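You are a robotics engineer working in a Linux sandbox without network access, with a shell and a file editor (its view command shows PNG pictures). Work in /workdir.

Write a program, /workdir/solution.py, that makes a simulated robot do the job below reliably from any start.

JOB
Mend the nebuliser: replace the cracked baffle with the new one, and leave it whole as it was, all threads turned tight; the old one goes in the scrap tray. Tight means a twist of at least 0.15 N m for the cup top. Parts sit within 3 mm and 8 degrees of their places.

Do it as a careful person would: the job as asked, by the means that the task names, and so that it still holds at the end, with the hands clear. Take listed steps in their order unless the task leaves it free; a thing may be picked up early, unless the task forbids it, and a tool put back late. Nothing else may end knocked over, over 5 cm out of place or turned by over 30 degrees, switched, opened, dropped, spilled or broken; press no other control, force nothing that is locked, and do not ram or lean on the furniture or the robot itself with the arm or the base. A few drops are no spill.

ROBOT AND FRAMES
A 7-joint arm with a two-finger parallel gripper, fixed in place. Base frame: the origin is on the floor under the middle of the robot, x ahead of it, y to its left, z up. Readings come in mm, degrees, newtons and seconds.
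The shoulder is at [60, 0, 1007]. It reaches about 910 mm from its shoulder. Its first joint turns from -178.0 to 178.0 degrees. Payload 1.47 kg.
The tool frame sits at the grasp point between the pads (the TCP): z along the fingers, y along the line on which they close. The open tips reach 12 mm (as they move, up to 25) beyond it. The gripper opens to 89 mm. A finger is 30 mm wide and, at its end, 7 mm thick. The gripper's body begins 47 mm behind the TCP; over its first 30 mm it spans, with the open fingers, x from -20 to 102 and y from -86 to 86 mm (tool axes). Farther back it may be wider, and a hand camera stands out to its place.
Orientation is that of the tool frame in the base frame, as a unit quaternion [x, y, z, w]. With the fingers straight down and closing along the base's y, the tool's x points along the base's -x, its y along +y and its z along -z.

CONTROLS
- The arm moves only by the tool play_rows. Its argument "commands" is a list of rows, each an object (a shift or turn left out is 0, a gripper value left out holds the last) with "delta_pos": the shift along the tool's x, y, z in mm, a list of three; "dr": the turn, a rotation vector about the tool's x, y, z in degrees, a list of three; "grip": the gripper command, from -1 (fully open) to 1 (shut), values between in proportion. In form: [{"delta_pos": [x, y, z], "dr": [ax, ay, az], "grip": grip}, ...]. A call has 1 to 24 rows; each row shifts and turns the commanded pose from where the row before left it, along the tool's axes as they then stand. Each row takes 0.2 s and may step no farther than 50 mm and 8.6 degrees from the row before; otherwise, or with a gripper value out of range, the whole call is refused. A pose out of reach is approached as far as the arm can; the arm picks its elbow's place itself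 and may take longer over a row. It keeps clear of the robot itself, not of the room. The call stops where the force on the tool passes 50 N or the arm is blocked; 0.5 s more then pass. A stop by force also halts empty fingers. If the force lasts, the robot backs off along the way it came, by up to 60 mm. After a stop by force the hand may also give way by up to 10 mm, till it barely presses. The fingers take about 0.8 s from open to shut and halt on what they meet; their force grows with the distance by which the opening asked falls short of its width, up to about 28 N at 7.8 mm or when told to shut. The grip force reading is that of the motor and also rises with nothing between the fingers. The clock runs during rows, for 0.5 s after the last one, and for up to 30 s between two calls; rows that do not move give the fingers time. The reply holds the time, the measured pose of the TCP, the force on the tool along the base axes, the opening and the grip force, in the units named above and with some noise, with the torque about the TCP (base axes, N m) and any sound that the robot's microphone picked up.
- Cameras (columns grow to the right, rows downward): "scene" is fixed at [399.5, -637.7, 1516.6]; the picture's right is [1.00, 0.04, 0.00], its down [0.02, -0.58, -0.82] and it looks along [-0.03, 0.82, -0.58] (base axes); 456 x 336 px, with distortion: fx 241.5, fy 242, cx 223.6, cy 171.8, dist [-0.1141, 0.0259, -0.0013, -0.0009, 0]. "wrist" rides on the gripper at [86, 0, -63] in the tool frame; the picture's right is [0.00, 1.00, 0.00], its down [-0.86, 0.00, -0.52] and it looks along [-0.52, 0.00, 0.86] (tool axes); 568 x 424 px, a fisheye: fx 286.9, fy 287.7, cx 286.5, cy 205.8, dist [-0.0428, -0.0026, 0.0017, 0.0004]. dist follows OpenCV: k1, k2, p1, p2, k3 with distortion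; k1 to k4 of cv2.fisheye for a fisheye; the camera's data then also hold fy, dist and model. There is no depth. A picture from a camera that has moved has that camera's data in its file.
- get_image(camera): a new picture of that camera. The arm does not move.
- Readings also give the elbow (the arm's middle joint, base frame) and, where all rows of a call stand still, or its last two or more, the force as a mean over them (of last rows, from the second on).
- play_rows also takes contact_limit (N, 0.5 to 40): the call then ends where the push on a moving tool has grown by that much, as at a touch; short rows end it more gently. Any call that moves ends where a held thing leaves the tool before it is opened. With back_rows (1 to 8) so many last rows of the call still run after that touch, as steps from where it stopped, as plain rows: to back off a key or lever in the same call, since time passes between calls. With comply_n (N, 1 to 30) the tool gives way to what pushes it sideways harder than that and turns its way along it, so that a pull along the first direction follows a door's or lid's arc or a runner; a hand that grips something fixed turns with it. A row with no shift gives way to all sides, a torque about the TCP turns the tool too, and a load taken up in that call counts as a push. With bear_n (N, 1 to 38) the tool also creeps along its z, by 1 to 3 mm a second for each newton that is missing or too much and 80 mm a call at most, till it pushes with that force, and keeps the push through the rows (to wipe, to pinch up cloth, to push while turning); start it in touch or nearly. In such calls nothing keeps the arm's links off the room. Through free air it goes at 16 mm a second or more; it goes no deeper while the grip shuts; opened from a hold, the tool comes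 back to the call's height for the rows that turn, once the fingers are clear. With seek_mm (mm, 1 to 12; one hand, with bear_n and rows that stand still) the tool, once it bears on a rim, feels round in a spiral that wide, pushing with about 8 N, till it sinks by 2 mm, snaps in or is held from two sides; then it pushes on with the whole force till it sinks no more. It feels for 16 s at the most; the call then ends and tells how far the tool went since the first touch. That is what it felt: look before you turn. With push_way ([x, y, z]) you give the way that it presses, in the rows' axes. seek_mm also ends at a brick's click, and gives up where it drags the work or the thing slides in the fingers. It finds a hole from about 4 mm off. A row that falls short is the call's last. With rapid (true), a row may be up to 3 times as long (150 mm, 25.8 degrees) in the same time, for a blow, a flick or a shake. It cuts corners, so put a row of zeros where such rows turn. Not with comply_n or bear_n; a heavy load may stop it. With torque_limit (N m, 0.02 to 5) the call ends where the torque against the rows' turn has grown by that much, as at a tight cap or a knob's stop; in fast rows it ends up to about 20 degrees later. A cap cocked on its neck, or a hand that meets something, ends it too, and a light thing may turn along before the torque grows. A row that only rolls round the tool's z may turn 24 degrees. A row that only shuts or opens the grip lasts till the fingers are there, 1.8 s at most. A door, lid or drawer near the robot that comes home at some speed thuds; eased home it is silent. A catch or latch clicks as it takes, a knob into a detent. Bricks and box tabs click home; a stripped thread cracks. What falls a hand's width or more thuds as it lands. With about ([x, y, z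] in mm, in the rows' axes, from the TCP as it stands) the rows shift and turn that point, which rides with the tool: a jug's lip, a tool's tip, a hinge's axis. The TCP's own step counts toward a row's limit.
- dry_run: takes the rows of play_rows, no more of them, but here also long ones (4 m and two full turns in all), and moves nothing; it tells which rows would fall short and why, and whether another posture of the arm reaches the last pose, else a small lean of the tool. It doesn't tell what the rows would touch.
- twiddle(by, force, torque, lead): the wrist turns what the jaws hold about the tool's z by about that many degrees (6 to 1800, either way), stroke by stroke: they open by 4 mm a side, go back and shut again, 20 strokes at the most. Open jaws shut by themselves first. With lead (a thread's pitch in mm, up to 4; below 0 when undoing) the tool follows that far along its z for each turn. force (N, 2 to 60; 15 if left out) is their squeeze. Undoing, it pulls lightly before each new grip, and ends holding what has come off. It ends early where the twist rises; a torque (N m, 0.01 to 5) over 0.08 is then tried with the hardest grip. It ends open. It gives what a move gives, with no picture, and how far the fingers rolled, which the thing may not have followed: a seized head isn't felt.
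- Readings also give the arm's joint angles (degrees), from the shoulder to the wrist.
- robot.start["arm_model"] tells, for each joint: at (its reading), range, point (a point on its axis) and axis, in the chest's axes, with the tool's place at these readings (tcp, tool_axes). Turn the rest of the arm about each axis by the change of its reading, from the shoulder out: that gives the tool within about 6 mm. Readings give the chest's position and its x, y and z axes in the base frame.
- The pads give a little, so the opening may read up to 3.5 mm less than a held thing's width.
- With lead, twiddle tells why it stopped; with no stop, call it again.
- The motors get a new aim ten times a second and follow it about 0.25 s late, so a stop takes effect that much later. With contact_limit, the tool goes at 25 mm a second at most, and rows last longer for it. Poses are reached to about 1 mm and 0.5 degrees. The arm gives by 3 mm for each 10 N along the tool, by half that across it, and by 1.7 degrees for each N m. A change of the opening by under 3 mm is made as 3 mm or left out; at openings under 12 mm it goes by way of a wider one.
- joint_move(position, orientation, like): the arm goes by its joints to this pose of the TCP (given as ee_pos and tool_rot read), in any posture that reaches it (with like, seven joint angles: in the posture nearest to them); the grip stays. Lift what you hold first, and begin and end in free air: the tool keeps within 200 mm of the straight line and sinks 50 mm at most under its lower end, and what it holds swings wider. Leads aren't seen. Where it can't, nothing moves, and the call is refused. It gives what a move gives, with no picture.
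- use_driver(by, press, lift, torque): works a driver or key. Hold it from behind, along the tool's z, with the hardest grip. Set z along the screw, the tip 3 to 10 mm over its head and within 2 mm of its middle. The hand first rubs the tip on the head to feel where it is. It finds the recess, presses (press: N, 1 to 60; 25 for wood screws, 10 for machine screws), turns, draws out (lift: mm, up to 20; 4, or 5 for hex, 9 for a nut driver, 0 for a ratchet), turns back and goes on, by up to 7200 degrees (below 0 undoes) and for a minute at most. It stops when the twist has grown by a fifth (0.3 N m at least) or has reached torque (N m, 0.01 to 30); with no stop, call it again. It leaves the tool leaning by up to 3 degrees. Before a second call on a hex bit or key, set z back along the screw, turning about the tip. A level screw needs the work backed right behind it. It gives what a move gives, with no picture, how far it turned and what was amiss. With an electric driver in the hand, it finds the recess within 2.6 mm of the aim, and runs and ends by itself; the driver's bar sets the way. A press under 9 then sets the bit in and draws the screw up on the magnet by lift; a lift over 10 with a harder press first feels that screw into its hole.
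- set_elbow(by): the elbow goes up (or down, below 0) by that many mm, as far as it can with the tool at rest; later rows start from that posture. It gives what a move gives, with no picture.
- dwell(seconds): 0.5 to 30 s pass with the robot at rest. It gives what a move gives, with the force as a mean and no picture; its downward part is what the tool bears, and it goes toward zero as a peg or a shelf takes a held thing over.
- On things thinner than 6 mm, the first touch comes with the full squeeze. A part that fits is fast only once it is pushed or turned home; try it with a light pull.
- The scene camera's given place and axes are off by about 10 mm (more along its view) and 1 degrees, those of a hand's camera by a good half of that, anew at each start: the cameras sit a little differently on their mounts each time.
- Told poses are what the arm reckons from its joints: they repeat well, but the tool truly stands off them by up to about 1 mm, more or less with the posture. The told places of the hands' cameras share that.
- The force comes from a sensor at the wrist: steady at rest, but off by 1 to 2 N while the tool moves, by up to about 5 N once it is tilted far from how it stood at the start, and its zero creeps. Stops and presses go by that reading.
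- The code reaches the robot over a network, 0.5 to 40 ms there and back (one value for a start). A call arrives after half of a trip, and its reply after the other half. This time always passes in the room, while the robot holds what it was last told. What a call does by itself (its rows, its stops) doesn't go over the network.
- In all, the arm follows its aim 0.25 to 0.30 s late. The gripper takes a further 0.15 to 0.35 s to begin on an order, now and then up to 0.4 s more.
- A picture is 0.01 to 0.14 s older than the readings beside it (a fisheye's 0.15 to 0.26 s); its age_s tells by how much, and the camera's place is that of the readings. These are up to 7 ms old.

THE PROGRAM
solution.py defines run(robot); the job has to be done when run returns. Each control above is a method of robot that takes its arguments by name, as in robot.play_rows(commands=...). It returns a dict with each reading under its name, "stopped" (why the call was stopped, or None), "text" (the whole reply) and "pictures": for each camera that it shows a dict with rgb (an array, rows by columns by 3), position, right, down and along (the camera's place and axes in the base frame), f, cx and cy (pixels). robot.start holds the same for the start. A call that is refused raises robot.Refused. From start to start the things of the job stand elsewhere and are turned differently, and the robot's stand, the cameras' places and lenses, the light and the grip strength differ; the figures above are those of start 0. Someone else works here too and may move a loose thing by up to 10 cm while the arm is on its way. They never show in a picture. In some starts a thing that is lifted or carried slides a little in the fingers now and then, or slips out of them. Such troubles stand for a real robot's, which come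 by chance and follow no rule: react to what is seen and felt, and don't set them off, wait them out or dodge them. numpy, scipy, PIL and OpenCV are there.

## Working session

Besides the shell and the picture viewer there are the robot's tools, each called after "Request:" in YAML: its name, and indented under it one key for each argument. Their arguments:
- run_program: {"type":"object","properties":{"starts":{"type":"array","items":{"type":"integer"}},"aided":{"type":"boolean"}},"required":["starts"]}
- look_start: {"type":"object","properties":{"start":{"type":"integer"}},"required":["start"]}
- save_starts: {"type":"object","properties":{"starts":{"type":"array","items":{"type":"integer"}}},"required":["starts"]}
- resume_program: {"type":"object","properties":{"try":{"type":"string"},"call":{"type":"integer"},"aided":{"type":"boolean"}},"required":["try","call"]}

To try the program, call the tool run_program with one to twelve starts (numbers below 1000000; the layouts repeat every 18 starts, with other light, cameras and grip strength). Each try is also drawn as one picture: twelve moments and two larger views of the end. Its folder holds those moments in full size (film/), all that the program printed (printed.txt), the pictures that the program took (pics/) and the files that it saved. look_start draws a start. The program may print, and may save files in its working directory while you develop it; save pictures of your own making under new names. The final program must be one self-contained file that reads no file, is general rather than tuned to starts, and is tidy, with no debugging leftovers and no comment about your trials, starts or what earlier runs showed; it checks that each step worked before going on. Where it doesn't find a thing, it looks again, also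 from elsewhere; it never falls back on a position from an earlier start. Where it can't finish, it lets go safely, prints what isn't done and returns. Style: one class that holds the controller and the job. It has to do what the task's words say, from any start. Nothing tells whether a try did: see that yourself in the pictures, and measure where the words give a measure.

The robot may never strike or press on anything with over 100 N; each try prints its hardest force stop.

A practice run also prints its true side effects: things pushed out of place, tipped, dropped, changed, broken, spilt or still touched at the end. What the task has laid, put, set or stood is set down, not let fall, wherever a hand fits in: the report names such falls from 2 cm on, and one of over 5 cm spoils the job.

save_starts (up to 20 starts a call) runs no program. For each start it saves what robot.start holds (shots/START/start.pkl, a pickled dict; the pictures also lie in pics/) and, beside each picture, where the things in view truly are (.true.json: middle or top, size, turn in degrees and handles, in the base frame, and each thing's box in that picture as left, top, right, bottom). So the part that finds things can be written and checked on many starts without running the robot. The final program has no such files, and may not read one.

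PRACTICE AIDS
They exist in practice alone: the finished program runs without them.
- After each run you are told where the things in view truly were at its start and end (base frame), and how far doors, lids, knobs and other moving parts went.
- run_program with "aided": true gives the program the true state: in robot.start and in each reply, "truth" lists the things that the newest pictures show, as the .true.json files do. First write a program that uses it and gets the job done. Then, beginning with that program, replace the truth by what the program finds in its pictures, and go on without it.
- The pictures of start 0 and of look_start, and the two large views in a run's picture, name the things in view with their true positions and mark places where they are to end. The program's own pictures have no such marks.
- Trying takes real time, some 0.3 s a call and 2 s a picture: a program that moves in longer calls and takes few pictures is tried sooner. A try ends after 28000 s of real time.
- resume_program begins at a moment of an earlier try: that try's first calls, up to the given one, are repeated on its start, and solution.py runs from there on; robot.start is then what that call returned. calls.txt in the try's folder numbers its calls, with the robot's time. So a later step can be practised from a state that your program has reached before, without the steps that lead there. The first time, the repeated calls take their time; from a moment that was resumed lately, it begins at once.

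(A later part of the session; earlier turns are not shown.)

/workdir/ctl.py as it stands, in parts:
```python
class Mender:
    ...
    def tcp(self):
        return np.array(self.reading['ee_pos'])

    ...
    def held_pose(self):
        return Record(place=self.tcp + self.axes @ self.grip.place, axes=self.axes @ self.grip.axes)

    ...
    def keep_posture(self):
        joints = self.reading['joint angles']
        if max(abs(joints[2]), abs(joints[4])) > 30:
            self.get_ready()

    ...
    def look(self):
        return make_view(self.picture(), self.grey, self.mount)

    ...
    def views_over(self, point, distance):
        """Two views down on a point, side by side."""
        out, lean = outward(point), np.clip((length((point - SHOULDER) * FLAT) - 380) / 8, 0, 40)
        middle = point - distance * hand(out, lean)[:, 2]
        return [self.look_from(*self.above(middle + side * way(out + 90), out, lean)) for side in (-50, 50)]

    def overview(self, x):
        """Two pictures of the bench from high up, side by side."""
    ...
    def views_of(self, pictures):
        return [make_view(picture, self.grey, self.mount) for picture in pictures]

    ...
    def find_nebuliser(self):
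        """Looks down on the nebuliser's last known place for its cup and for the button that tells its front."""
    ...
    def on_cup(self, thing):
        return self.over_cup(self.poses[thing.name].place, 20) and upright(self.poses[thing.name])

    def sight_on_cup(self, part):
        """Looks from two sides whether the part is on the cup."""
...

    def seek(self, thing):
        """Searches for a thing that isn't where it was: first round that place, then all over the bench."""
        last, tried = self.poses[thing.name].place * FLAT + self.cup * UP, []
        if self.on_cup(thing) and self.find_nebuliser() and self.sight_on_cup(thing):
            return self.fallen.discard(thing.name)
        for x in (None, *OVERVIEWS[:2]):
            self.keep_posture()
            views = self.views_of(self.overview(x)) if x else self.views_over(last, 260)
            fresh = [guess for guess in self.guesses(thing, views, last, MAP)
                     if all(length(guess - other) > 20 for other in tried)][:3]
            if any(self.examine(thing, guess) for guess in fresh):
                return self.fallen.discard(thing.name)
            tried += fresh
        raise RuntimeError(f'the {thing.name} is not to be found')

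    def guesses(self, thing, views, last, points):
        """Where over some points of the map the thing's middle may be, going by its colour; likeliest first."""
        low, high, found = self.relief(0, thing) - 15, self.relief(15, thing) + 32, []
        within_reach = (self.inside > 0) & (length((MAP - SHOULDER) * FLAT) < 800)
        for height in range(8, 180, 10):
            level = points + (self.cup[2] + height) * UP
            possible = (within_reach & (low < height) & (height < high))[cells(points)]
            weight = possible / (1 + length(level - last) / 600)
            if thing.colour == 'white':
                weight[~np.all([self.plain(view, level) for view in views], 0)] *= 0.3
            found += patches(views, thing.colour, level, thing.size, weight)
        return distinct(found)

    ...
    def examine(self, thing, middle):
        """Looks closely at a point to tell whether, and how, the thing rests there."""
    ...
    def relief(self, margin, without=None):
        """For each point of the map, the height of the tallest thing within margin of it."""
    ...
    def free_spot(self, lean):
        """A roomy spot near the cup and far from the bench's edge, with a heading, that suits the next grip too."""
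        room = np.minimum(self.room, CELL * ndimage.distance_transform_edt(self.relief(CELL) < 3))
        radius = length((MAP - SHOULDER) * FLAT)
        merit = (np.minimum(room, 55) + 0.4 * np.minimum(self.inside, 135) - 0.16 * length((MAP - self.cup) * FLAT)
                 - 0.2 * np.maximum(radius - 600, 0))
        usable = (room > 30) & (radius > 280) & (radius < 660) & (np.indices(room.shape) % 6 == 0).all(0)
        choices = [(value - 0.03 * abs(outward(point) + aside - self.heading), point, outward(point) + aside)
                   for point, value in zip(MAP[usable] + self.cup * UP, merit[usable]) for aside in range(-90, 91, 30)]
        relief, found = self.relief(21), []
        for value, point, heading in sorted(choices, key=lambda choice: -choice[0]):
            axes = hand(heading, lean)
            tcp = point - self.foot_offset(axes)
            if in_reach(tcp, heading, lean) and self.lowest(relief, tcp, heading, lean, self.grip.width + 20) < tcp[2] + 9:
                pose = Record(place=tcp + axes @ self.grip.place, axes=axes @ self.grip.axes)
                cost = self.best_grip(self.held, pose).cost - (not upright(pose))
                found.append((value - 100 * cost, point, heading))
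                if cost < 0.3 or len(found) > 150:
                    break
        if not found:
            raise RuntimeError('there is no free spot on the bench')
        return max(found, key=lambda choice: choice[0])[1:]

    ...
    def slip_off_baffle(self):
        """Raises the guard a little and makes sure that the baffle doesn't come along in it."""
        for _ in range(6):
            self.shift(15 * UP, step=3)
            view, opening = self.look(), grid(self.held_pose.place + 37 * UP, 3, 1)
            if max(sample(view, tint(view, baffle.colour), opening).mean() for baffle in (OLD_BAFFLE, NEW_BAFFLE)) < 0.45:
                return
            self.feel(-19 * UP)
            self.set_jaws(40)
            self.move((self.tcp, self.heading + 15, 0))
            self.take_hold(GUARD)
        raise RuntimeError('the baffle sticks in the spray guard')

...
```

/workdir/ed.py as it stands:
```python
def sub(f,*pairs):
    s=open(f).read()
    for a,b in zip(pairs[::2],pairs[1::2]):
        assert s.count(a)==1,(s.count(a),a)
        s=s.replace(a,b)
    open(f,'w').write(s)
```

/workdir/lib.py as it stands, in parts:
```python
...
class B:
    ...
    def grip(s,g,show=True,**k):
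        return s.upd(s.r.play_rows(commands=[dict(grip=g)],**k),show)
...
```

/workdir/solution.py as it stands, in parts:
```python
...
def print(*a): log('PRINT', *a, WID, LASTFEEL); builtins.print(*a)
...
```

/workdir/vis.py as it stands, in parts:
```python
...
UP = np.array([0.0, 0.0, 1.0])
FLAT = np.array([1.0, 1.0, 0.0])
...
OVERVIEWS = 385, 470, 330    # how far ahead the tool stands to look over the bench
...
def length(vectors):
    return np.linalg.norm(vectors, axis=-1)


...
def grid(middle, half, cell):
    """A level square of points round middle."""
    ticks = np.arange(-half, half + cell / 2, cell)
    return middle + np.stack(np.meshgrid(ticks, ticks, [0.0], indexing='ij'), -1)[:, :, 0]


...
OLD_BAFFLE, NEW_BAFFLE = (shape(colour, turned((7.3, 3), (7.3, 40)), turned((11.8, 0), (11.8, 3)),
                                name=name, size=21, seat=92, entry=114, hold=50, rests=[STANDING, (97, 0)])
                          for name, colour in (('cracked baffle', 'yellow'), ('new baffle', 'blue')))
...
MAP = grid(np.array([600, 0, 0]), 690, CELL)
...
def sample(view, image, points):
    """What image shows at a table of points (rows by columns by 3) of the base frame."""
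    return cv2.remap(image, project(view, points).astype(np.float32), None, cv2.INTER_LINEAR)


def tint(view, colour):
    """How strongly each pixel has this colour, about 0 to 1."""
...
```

```bash
cd /workdir && python - <<'EOF'
from ed import sub
s=open('ctl.py').read()
a=s.index("    def seek(self, thing):"); b=s.index("    def guesses(")
s=s[:a]+'''    def seek(self, thing):
        """Searches for a thing that isn't where it was."""
        seen = self.on_cup(thing) and self.find_nebuliser() and self.sight_on_cup(thing)
        if not seen and not self.sight_on_bench(thing):
            raise RuntimeError(f'the {thing.name} is not to be found')
        self.fallen.discard(thing.name)

    def sight_on_bench(self, thing):
        """Looks for a thing round its last known place, then all over the bench."""
        last, tried = self.poses[thing.name].place * FLAT + self.cup * UP, []
        for x in (None, *OVERVIEWS[:2]):
            self.keep_posture()
            views = self.views_of(self.overview(x)) if x else self.views_over(last, 260)
            fresh = [guess for guess in self.guesses(thing, views, last, MAP)
                     if all(length(guess - other) > 20 for other in tried)][:3]
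            if any(self.examine(thing, guess) for guess in fresh):
                return True
            tried += fresh
        return False

'''+s[b:]
open('ctl.py','w').write(s)
sub('ctl.py',
"""        relief, found = self.relief(21), []
""","""        relief, opening, found = self.relief(21), self.grip.width + 20, []
""",
"heading, lean, self.grip.width + 20) < tcp[2] + 9", "heading, lean, opening) < tcp[2] + 9",
"""            view, opening = self.look(), grid(self.held_pose.place + 37 * UP, 3, 1)
            if max(sample(view, tint(view, baffle.colour), opening).mean() for baffle in (OLD_BAFFLE, NEW_BAFFLE)) < 0.45:
""",
"""            view, bore = self.look(), grid(self.held_pose.place + 37 * UP, 3, 1)
            if max(sample(view, tint(view, baffle.colour), bore).mean() for baffle in (OLD_BAFFLE, NEW_BAFFLE)) < 0.45:
""")
EOF
awk 'length>120{print FILENAME": "FNR": "$0}' vis.py ctl.py; cat vis.py ctl.py > solution.py; python -m pyflakes solution.py 2>&1 | head; python -m pycodestyle --max-line-length=120 solution.py 2>&1 | head -3; python - <<'EOF'
import re,ast
s=open('/workdir/solution.py').read()
t=ast.parse(s)
names=[n.name for n in ast.walk(t) if isinstance(n,ast.FunctionDef)]+[x.id for n in t.body if isinstance(n,ast.Assign) for x in ast.walk(n.targets[0]) if isinstance(x,ast.Name)]
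print([n for n in names if len(re.findall(r'\b'+n+r'\b',s))<2])
print([n.name for n in ast.walk(t) if isinstance(n,ast.FunctionDef) and not ast.get_docstring(n) and n.end_lineno-n.lineno>6])
EOF
sed -n 112,165p vis.py; tail -5 vis.py | cat -A | cut -c1-60; grep -n -A9 "^def fit(" vis.py
```

```text
python3.13: No module named pyflakes
python3.13: No module named pycodestyle
['run', '__init__']
['__init__', 'fit_mount', 'sight_trays', 'unscrew', 'scrap', 'put_on', 'attempt', 'mend']
    return np.array([*product(range(8 - half_x, half_x - 7, 3), (-half_y, half_y), [z]),
                     *product((-half_x, half_x), range(8 - half_y, half_y - 7, 3), [z])], float)


def disc(radius):
    return cv2.getStructuringElement(cv2.MORPH_ELLIPSE, (2 * round(radius) + 1,) * 2)


# The things of the job

def shape(colour, *pieces, covers=(), hidden_below=-1, **facts):
    """A thing made of convex pieces. covers are pieces of other things that hide some of it."""
    return Record(colour=colour, pieces=list(pieces), covers=list(covers), hidden_below=hidden_below, **facts)


# Hue, its tolerance and saturation.
COLOURS = dict(teal=(179, 22, 0.75), orange=(17, 13, 0.66), yellow=(43, 17, 0.55), blue=(221, 24, 0.52),
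               red=(0, 12, 0.75))
# seat: height of the fitted part's foot over the bench. hold: height of the TCP over that foot.
# entry: height at which the foot meets what it goes on or into. rests: the tilts and rolls in which it can lie.
STANDING = 0, 0
SPOUT = turned((8.7, 8), (10.2, 37.5)) * [0.62, 1, 1] @ turn([0, 73.6, 0]).T + 22.2 * UP
MOUTHPIECE = shape('white', turned((13.5, 0), (13.5, 31.5), (10.5, 34.7)), SPOUT,
                   name='mouthpiece', size=30, seat=139, entry=151, hold=29,
                   rests=[STANDING, (51, -20), (51, 0), (51, 20), (91, -85), (91, 85), (91, 180), (108, 0), (187, 0)])
CUP_TOP = shape('teal', turned((22.4, 0), (22.4, 34)), turned((9.5, 34), (9.5, 46)),
                name='cup top', size=45, seat=105, entry=114, hold=28, rests=[STANDING, (90, 0), (137, 0), (180, 0)])
GUARD = shape('orange', turned((11.4, 0), (11.4, 37)),
              name='spray guard', size=27, seat=95, entry=132, hold=47, rests=[STANDING, (90, 0)])
OLD_BAFFLE, NEW_BAFFLE = (shape(colour, turned((7.3, 3), (7.3, 40)), turned((11.8, 0), (11.8, 3)),
                                name=name, size=21, seat=92, entry=114, hold=50, rests=[STANDING, (97, 0)])
                          for name, colour in (('cracked baffle', 'yellow'), ('new baffle', 'blue')))
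TRAY_FLOOR, TRAY_RIM = 4, 30
TRAY = shape('red', np.vstack([rectangle(70, 55, TRAY_RIM), rectangle(67, 52, 0)]),
             name='scrap tray', size=120, rests=[STANDING])
THINGS = MOUTHPIECE, CUP_TOP, GUARD, OLD_BAFFLE, NEW_BAFFLE, TRAY
DOME = 172.6        # height of the fitted mouthpiece's top over the bench
SPOUT_HOLE = shape('dark', turned((7.5, 0)) * [0.52, 1, 1] @ turn([0, 75, 0]).T + [36.1, 0, 34.1])
# The nebuliser's frame lies on the bench under the cup, x towards its front.
CASE = Record(middle=np.array([0, -36]), half=np.array([65, 90]), height=70)
NEBULISER = shape('white', np.array([*product(range(-65, 66, 2), range(-126, 55, 2), [CASE.height])]),
                  turned((21, CASE.height), (21, CUP_TOP.entry)), np.linspace((0, 0, 90), (-25, -100, 88), 40))
BUTTON_PLACE = np.array([27, -89, CASE.height])
BUTTON = shape('dark', turned((13.2, 0)))
OPEN_CUP = shape('dark', turned((15.2, CUP_TOP.entry)))
CLOSED_CUP = shape('teal', CUP_TOP.pieces[0] + CUP_TOP.seat * UP,
                   covers=[piece + MOUTHPIECE.seat * UP for piece in MOUTHPIECE.pieces])
# How far a fit may shift a thing along the base's axes and turn it about them.
SLIDING = (30, 30, 0, 0, 0, 0)
RESTING = (30, 30, 0, 0, 0, 10)
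FLOATING = (30, 30, 30, 0, 0, 0)
LYING = (30, 30, 10, 0, 0, 10)
TUMBLING = (30, 30, 30, 15, 15, 15)
# The bench is mapped on these points.
$
def best_match(fits):$
    return max(fits, key=lambda found: found.support)$
$
$
400:def fit(views, thing, place, axes, slack, reach=3, mount=None):
401-    """Moves a thing's outline onto the edges in the views.
402-
403-    slack tells how far it may be off along and about the base's axes. Given a mount, the camera's is
404-    fitted too. The result's match is the share of the outline that was found, its support how much more of it
405-    than by chance.
406-    """
407-    spread = np.r_[slack, np.zeros(6) if mount is None else (5, 5, 8, 0.6, 0.6, 0.6)] + 1e-4
408-    total = np.zeros(12)
409-    for band in (reach, max(2, reach / 2), 2, 1.5, 2):
```

```bash
cd /workdir && wc -l vis.py ctl.py solution.py && cat vis.py
```

```text
   438 vis.py
   914 ctl.py
  1352 solution.py
  2704 total
"""Mends the nebuliser: takes it apart, scraps the cracked baffle and builds it up again with the new one.

Things are found in the hand camera's pictures, first by colour and then by fitting their outlines.
Lengths are in mm, angles in degrees. A part's frame stands in the middle of its foot, z along its axis.
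"""
from contextlib import suppress
from itertools import product
from types import SimpleNamespace as Record

import cv2
import numpy as np
from scipy import ndimage
from scipy.spatial import ConvexHull
from scipy.spatial.transform import Rotation

UP = np.array([0.0, 0.0, 1.0])
FLAT = np.array([1.0, 1.0, 0.0])
SHOULDER = np.array([60.0, 0.0, 1007.0])
SPAN = 630          # how far the wrist gets from the shoulder
TIPS = 25           # how far the shut fingers reach beyond the TCP
CRUISE = 210        # height over the bench at which the empty hand travels
OVERVIEWS = 385, 470, 330    # how far ahead the tool stands to look over the bench
CLEARANCE = 15      # kept between a carried part and what lies under it
LEANS = -33, 66     # how far the tool can lean with its tips on the bench
STROKE = 280        # how far the wrist rolls between two grips
PITCH = 3           # of the cup's thread
FREE_RUN = 660      # the cup top runs loose for more than this before it seats
TIGHT = 0.35        # N m


# Geometry

def turn(vector):
    return Rotation.from_rotvec(vector, degrees=True).as_matrix()


def way(heading):
    return turn(UP * heading)[:, 0]


def bearing(vector):
    return np.degrees(np.arctan2(vector[1], vector[0]))


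def wrap(angle):
    return (angle + 180) % 360 - 180


def length(vectors):
    return np.linalg.norm(vectors, axis=-1)


def unit(vectors):
    return vectors / length(vectors)[..., None]


def hand(heading, lean=0):
    """Tool axes: fingers down, the camera's side towards heading, the tips swung that way by lean."""
    return turn(UP * heading) @ turn([0, -lean, 0]) @ np.diag([1.0, -1.0, -1.0])


def outward(point):
    """The heading from the shoulder to a point; the wrist can roll about 150 degrees either way from it."""
    return bearing(point - SHOULDER)


def span(point, heading, lean):
    """How far the wrist is from the shoulder."""
    fingers = hand(heading, lean)[:, 2]
    to_wrist = point - 247 * fingers - SHOULDER
    return length(to_wrist - 76 * unit(to_wrist - fingers * (to_wrist @ fingers)))


def in_reach(point, heading, lean):
    return (160 + 2.5 * max(lean, 0) < span(point, heading, lean) < SPAN
            and abs(heading - outward(point)) < 140 - max(2 * lean, -0.7 * lean))


def tips(opening):
    """How far the fingers reach beyond the TCP."""
    return TIPS - 13 * (opening / 89) ** 2


def hand_points(opening):
    """Points on the outside of the fingers, the camera and the gripper's body, in the tool's frame."""
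    profile = (0, 0), (7, 0), (14, 20), (21, 31), (28, 42), (36, 50), (44, 58), (50, 66)
    fingers = [(x, side * (opening / 2 + thickness), tips(opening) - back)
               for side in (-1, 1) for x in (-15, -5, 5, 15) for thickness, back in profile]
    camera = (*product(range(30, 103, 9), range(-20, 21, 10), [-47]),
              *product([102], range(-20, 21, 10), range(-55, -96, -8)))
    body = product((-40, 0, 40), range(-54, 55, 18), range(-80, -261, -20))
    return np.array([*fingers, *camera, *body])


def grid(middle, half, cell):
    """A level square of points round middle."""
    ticks = np.arange(-half, half + cell / 2, cell)
    return middle + np.stack(np.meshgrid(ticks, ticks, [0.0], indexing='ij'), -1)[:, :, 0]


def turned(*profile):
    """Points on a convex solid of revolution, given as (radius, height) pairs."""
    rings = [profile[-1]]
    for low, high in zip(profile, profile[1:]):
        rings.extend(np.linspace(low, high, int(np.ceil((high[1] - low[1]) / 2)), endpoint=False))
    angles = np.radians(np.arange(0, 360, 6))
    return np.array([(r * np.cos(a), r * np.sin(a), z) for r, z in rings for a in angles])


def rectangle(half_x, half_y, z):
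    """Points round a level rectangle, without its corners."""
    return np.array([*product(range(8 - half_x, half_x - 7, 3), (-half_y, half_y), [z]),
                     *product((-half_x, half_x), range(8 - half_y, half_y - 7, 3), [z])], float)


def disc(radius):
    return cv2.getStructuringElement(cv2.MORPH_ELLIPSE, (2 * round(radius) + 1,) * 2)


# The things of the job

def shape(colour, *pieces, covers=(), hidden_below=-1, **facts):
    """A thing made of convex pieces. covers are pieces of other things that hide some of it."""
    return Record(colour=colour, pieces=list(pieces), covers=list(covers), hidden_below=hidden_below, **facts)


# Hue, its tolerance and saturation.
COLOURS = dict(teal=(179, 22, 0.75), orange=(17, 13, 0.66), yellow=(43, 17, 0.55), blue=(221, 24, 0.52),
               red=(0, 12, 0.75))
# seat: height of the fitted part's foot over the bench. hold: height of the TCP over that foot.
# entry: height at which the foot meets what it goes on or into. rests: the tilts and rolls in which it can lie.
STANDING = 0, 0
SPOUT = turned((8.7, 8), (10.2, 37.5)) * [0.62, 1, 1] @ turn([0, 73.6, 0]).T + 22.2 * UP
MOUTHPIECE = shape('white', turned((13.5, 0), (13.5, 31.5), (10.5, 34.7)), SPOUT,
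                   name='mouthpiece', size=30, seat=139, entry=151, hold=29,
                   rests=[STANDING, (51, -20), (51, 0), (51, 20), (91, -85), (91, 85), (91, 180), (108, 0), (187, 0)])
CUP_TOP = shape('teal', turned((22.4, 0), (22.4, 34)), turned((9.5, 34), (9.5, 46)),
                name='cup top', size=45, seat=105, entry=114, hold=28, rests=[STANDING, (90, 0), (137, 0), (180, 0)])
GUARD = shape('orange', turned((11.4, 0), (11.4, 37)),
              name='spray guard', size=27, seat=95, entry=132, hold=47, rests=[STANDING, (90, 0)])
OLD_BAFFLE, NEW_BAFFLE = (shape(colour, turned((7.3, 3), (7.3, 40)), turned((11.8, 0), (11.8, 3)),
                                name=name, size=21, seat=92, entry=114, hold=50, rests=[STANDING, (97, 0)])
                          for name, colour in (('cracked baffle', 'yellow'), ('new baffle', 'blue')))
TRAY_FLOOR, TRAY_RIM = 4, 30
TRAY = shape('red', np.vstack([rectangle(70, 55, TRAY_RIM), rectangle(67, 52, 0)]),
             name='scrap tray', size=120, rests=[STANDING])
THINGS = MOUTHPIECE, CUP_TOP, GUARD, OLD_BAFFLE, NEW_BAFFLE, TRAY
DOME = 172.6        # height of the fitted mouthpiece's top over the bench
SPOUT_HOLE = shape('dark', turned((7.5, 0)) * [0.52, 1, 1] @ turn([0, 75, 0]).T + [36.1, 0, 34.1])
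# The nebuliser's frame lies on the bench under the cup, x towards its front.
CASE = Record(middle=np.array([0, -36]), half=np.array([65, 90]), height=70)
NEBULISER = shape('white', np.array([*product(range(-65, 66, 2), range(-126, 55, 2), [CASE.height])]),
                  turned((21, CASE.height), (21, CUP_TOP.entry)), np.linspace((0, 0, 90), (-25, -100, 88), 40))
BUTTON_PLACE = np.array([27, -89, CASE.height])
BUTTON = shape('dark', turned((13.2, 0)))
OPEN_CUP = shape('dark', turned((15.2, CUP_TOP.entry)))
CLOSED_CUP = shape('teal', CUP_TOP.pieces[0] + CUP_TOP.seat * UP,
                   covers=[piece + MOUTHPIECE.seat * UP for piece in MOUTHPIECE.pieces])
# How far a fit may shift a thing along the base's axes and turn it about them.
SLIDING = (30, 30, 0, 0, 0, 0)
RESTING = (30, 30, 0, 0, 0, 10)
FLOATING = (30, 30, 30, 0, 0, 0)
LYING = (30, 30, 10, 0, 0, 10)
TUMBLING = (30, 30, 30, 15, 15, 15)
# The bench is mapped on these points.
CELL = 3
MAP = grid(np.array([600, 0, 0]), 690, CELL)


def cells(points):
    index = np.rint((points - MAP[0, 0]) / CELL).astype(int).clip(0, len(MAP) - 1)
    return index[..., 0], index[..., 1]


def fitted(part):
    """The part's shape without what the cup hides of it."""
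    return shape(part.colour, *part.pieces, hidden_below=-1 if part is CUP_TOP else CUP_TOP.entry - part.seat)


def cloud(part, axes):
    """The part's points, turned by axes, from its foot."""
    return np.vstack(part.pieces) @ axes.T


def underside(points):
    """The point under the middle of the points, level with the lowest."""
    return points.mean(0) * FLAT + points.min(0) * UP


def attitudes(tilts_and_rolls, step):
    return [turn(UP * heading) @ turn([0, tilt, 0]) @ turn(UP * roll)
            for tilt, roll in tilts_and_rolls for heading in range(0, 360, step)]


def resting_poses(part, spot, rest):
    """The ways in which a part can be turned in one of its rests on a spot of a level surface."""
    return [(spot - underside(cloud(part, axes)), axes) for axes in attitudes([rest], min(12, 360 // part.size))]


def propped_poses(part, middle):
    """The ways in which a part can be caught on something."""
    tilts = range(10, 100 if part is GUARD else 180, 20)
    rolls = range(0, 360, 45) if part is MOUTHPIECE else [0]
    return [(middle - cloud(part, axes).mean(0), axes) for axes in attitudes(product(tilts, rolls), 24)]


def settled(part, pose, height):
    """The pose in which a part comes to rest once it is let go of on a level surface at this height."""
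    telling = np.ones(3) if part is MOUTHPIECE else UP
    axes = max(attitudes(part.rests, 2), key=lambda rest: np.sum(rest * pose.axes * telling))
    spot = (pose.place + underside(cloud(part, pose.axes))) * FLAT + height * UP
    return Record(place=spot - underside(cloud(part, axes)), axes=axes)


def upright(pose):
    return pose.axes[2, 2] > 0.7


def plumb(pose):
    return pose.axes[2, 2] > 0.99


# Grips: a grip is the pose of a part in the tool's frame.

def width_in(part, grip_axes):
    """The part's width between the jaws, above its foot."""
    points = np.vstack(part.pieces)
    return np.ptp(points[points[:, 2] > 10 - 20 * abs(grip_axes[1, 2])] @ grip_axes[1])


def grip_point(part, pose, axes):
    """Where the TCP has to be for the pads to close on the part with their tips clear of the ground."""
    straight = axes[:, 2] @ pose.axes[:, 2] < -0.7
    point = pose.place + (part.hold - 17 if straight else 22) * pose.axes[:, 2] - 17 * axes[:, 2]
    points = pose.place + cloud(part, pose.axes) - point
    across = points @ axes[:, 1]
    lift = points[:, 2].min() + 2.5 - tips(width_in(part, axes.T @ pose.axes)) * axes[2, 2] + 15 * abs(axes[2, 0])
    return point + axes[:, 1] * (across.min() + across.max()) / 2 + max(lift, 0) * UP


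def pinched(part, grip):
    """Whether the pads cover the part where it is widest."""
    points = grip.place + cloud(part, grip.axes)
    across = points[(abs(points[:, 0]) < 13) & (points[:, 2] < TIPS - 6), 1]
    return across.max(initial=0) - across.min(initial=0) > width_in(part, grip.axes) - 1


def placing_lean(grip):
    """The tool's lean that stands the part upright; where it can't lean that far, the one that lays it flat."""
    lean = np.degrees(np.arctan2(grip.axes[0, 2], -grip.axes[2, 2])) if abs(grip.axes[1, 2]) < 0.7 else 0
    return np.clip(lean if LEANS[0] - 12 < lean < LEANS[1] + 12 else lean - 90 * np.sign(lean), *LEANS)


def regrips(part, grip):
    """About how often a part has to be set down and taken anew before it can be fitted."""
    if (abs(grip.place[2] - part.hold - 1) < 5 and abs(grip.place[0]) < 4 and grip.axes[2, 2] < -0.998
            and (part is not MOUTHPIECE or grip.axes[0, 0] < -0.95)):
        return 0
    placed = Record(axes=hand(0, placing_lean(grip)) @ grip.axes)
    if upright(placed):
        return 1 + 2 * length(placed.axes[:2, 2])
    return 2 + 2 * abs(placed.axes[2, 2]) + abs(placed.axes[2, 0]) * (part is MOUTHPIECE)


# Pictures

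def make_view(picture, grey, mount):
    """A hand camera's picture with colours relative to the bench's grey."""
    view = Record(rgb=cv2.GaussianBlur((picture['rgb'] / grey).astype(np.float32), (0, 0), 0.7), tints={},
                  told_eye=np.array(picture['position'], float),
                  told_axes=np.column_stack([picture['right'], picture['down'], picture['along']]),
                  focal=np.array([picture['f'], picture['fy']]), centre=np.array([picture['cx'], picture['cy']]),
                  lens=np.poly1d([*picture['dist'][::-1], 1]))
    return remount(view, mount)


def remount(view, mount):
    """Corrects the camera's told place by mount: a shift and a turn in the camera's own axes."""
    view.eye = view.told_eye + view.told_axes @ mount[:3]
    view.axes = view.told_axes @ turn(mount[3:])
    return view


def project(view, points):
    ray = (points - view.eye) @ view.axes
    aside = length(ray[..., :2]) + 1e-9
    angle = np.minimum(np.arctan2(aside, ray[..., 2]), 1.5)
    return view.centre + view.focal * ray[..., :2] * (angle * view.lens(angle ** 2) / aside)[..., None]


def sample(view, image, points):
    """What image shows at a table of points (rows by columns by 3) of the base frame."""
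    return cv2.remap(image, project(view, points).astype(np.float32), None, cv2.INTER_LINEAR)


def tint(view, colour):
    """How strongly each pixel has this colour, about 0 to 1."""
    if colour not in view.tints:
        r, g, b = cv2.split(view.rgb)
        x, y = r - (g + b) / 2, (g - b) * 0.866
        chroma = np.hypot(x, y) * 1.5 / (view.rgb.max(-1) + 0.5)
        hue, tolerance, saturation = COLOURS[colour]
        off = wrap(np.degrees(np.arctan2(y, x)) - hue) / tolerance
        view.tints[colour] = chroma / saturation * np.clip(1 - off ** 4, 0, 1)
    return view.tints[colour]


def shows(view, colour, points):
    """How clearly a view shows this colour on a grid of points. Of white only small spots count."""
    if colour in COLOURS:
        return 1.0 * (sample(view, tint(view, colour), points) > 0.3)
    light, cell = sample(view, view.rgb, points).min(-1), length(points[1, 0] - points[0, 0])
    round_about = np.maximum(cv2.morphologyEx(light, cv2.MORPH_OPEN, disc(27 / cell)), 0.85)
    return cv2.morphologyEx(np.clip((light / round_about - 1.15) * 8, 0, 1), cv2.MORPH_CLOSE, disc(12 / cell))


def patches(views, colour, points, size, weight=1):
    """The patches of a colour on a grid, best first; share tells how much of a square of this size they fill."""
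    count = round(size / length(points[1, 0] - points[0, 0]))
    in_all = weight * np.min([shows(view, colour, points) for view in views], 0)
    share = ndimage.gaussian_filter(ndimage.uniform_filter(in_all, count, mode='constant'), count / 5)
    peaks = (share > 0.12) & (share == ndimage.maximum_filter(share, 2 * count))
    return sorted((Record(place=place, share=value) for place, value in zip(points[peaks], share[peaks])),
                  key=lambda patch: -patch.share)


def distinct(found):
    """The places of patches, best first, without those that lie by a better one."""
    places = []
    for patch in sorted(found, key=lambda patch: -patch.share):
        if all(length((patch.place - other) * [1, 1, 0.5]) > 30 for other in places):
            places.append(patch.place)
    return places


def bare(view, points):
    """Where a grid of points is evenly of the bench's grey."""
    rgb = cv2.GaussianBlur(sample(view, view.rgb, points), (0, 0), 0.7)
    light = rgb.mean(-1)
    roughness = cv2.morphologyEx(rgb, cv2.MORPH_GRADIENT, np.ones((3, 3))).max(-1)
    even = (roughness < 0.075 * light) & (np.ptp(rgb, axis=-1) < 0.1 * light) & (light > 0.45) & (light < 1.45)
    return ndimage.binary_opening(ndimage.median_filter(even, 3), iterations=3)


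def outline(view, thing, place, axes):
    """The points of a thing that lie on its outline in this view, and their outward normals."""
    clouds = [place + piece @ axes.T for piece in thing.pieces + thing.covers]
    ahead = unit(clouds[0].mean(0) - view.eye)
    side = unit(np.cross(view.axes[:, 1], ahead))
    frame = np.column_stack([side, np.cross(ahead, side), ahead])
    rays = [(points - view.eye) @ frame for points in clouds]
    hulls = [ConvexHull(ray[:, :2] / ray[:, 2:]).equations for ray in rays]
    points, normals = [], []
    for i in range(len(thing.pieces)):
        gaps = rays[i] @ hulls[i].T
        keep = (gaps.max(1) > -0.025) & (thing.pieces[i][:, 2] > thing.hidden_below)
        for hull in hulls[:i] + hulls[i + 1:]:
            keep[keep] = (rays[i][keep] @ hull.T).max(1) > 0.8
        points.append(clouds[i][keep])
        normals.append(unit(hulls[i][gaps[keep].argmax(1)]) @ frame.T)
    return np.concatenate(points), np.concatenate(normals)


def contrast(view, colour, inner, outer):
    """How much pairs of points look like the inside and the outside of an edge; over 1 is a clear one."""
    inside, outside = sample(view, view.rgb, inner), sample(view, view.rgb, outer)
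    if colour in COLOURS:
        drop = sample(view, tint(view, colour), inner) - sample(view, tint(view, colour), outer)
        return np.sqrt(np.maximum(drop, 0) * length(outside - inside)) / 0.1
    step = (outside - inside) / (inside + outside + 0.5)
    return step.mean(-1) / 0.04 if colour == 'dark' else length(step) / 0.03


def search(views, thing, poses, half):
    """Of the poses, each shifted level by up to half, the one whose outline shows best."""
    shifts = grid(np.zeros(3), half, 1.5).reshape(-1, 1, 3)
    found = []
    for place, axes in poses:
        score = 0
        for view in views:
            points, normals = (values[::2] for values in outline(view, thing, place, axes))
            edge = contrast(view, thing.colour, points - normals + shifts, points + normals + shifts)
            score = score + (edge / (abs(edge) + 2)).mean(1)
        found.append((score.max(), place + shifts[score.argmax(), 0], axes))
    return max(found, key=lambda item: item[0])[1:]


def edges(view, colour, points, normals, reach):
    """How far along each normal the picture's edge lies, and how clear it is (0 to 1)."""
    steps = np.arange(-reach, reach + 0.1, 0.2)
    half = max(0.5, 1.1 * length(points[0] - view.eye) / view.focal[0])
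    inner, outer = (points[:, None] + normals[:, None] * (steps + side)[:, None] for side in (-half, half))
    edge = contrast(view, colour, inner, outer)
    best = (edge * (1 - 0.4 * (steps / reach) ** 2)).argmax(1)
    peak = edge[np.arange(len(best)), best]
    crest = np.maximum(edge - 0.7 * peak[:, None], 1e-9) * (abs(steps - steps[best, None]) < 2 * half)
    return crest @ steps / crest.sum(1), np.clip(peak - 0.5, 0, 1)


def fit(views, thing, place, axes, slack, reach=3, mount=None):
    """Moves a thing's outline onto the edges in the views.

    slack tells how far it may be off along and about the base's axes. Given a mount, the camera's is
    fitted too. The result's match is the share of the outline that was found, its support how much more of it
    than by chance.
    """
    spread = np.r_[slack, np.zeros(6) if mount is None else (5, 5, 8, 0.6, 0.6, 0.6)] + 1e-4
    total = np.zeros(12)
    for band in (reach, max(2, reach / 2), 2, 1.5, 2):
        rows, found = [], []
        for view in views:
            points, normals = outline(view, thing, place, axes)
            rows.append(np.hstack([normals, np.radians(np.cross(points - place, normals)), -normals @ view.axes,
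                                   np.radians(np.cross(normals, points - view.eye)) @ view.axes]))
            found.append(edges(view, thing.colour, points, normals, band))
        rows, (offsets, weights) = np.vstack(rows), np.hstack(found)
        step = np.zeros(12)
        for share in (1, 0.5, 0.3, 0.2, 0.2):
            trust = weights / (1 + ((offsets - rows @ step) / (share * band)) ** 2)
            step = np.linalg.solve(rows.T * trust @ rows + np.diag(spread ** -2.0),
                                   rows.T @ (trust * offsets) - total / spread ** 2)
        total += step
        place, axes = place + step[:3], turn(step[3:6]) @ axes
        if mount is not None:
            mount = mount + step[6:]
            views = [remount(view, mount) for view in views]
    seen = weights * (abs(offsets - rows @ step) < 0.8)
    return Record(place=place, axes=axes, mount=mount, match=seen.mean(), support=np.sum(seen - 0.3))


def recognise(views, thing, poses, half, slack):
    return fit(views, thing, *search(views, thing, poses, half), slack)


def best_match(fits):
    return max(fits, key=lambda found: found.support)
```

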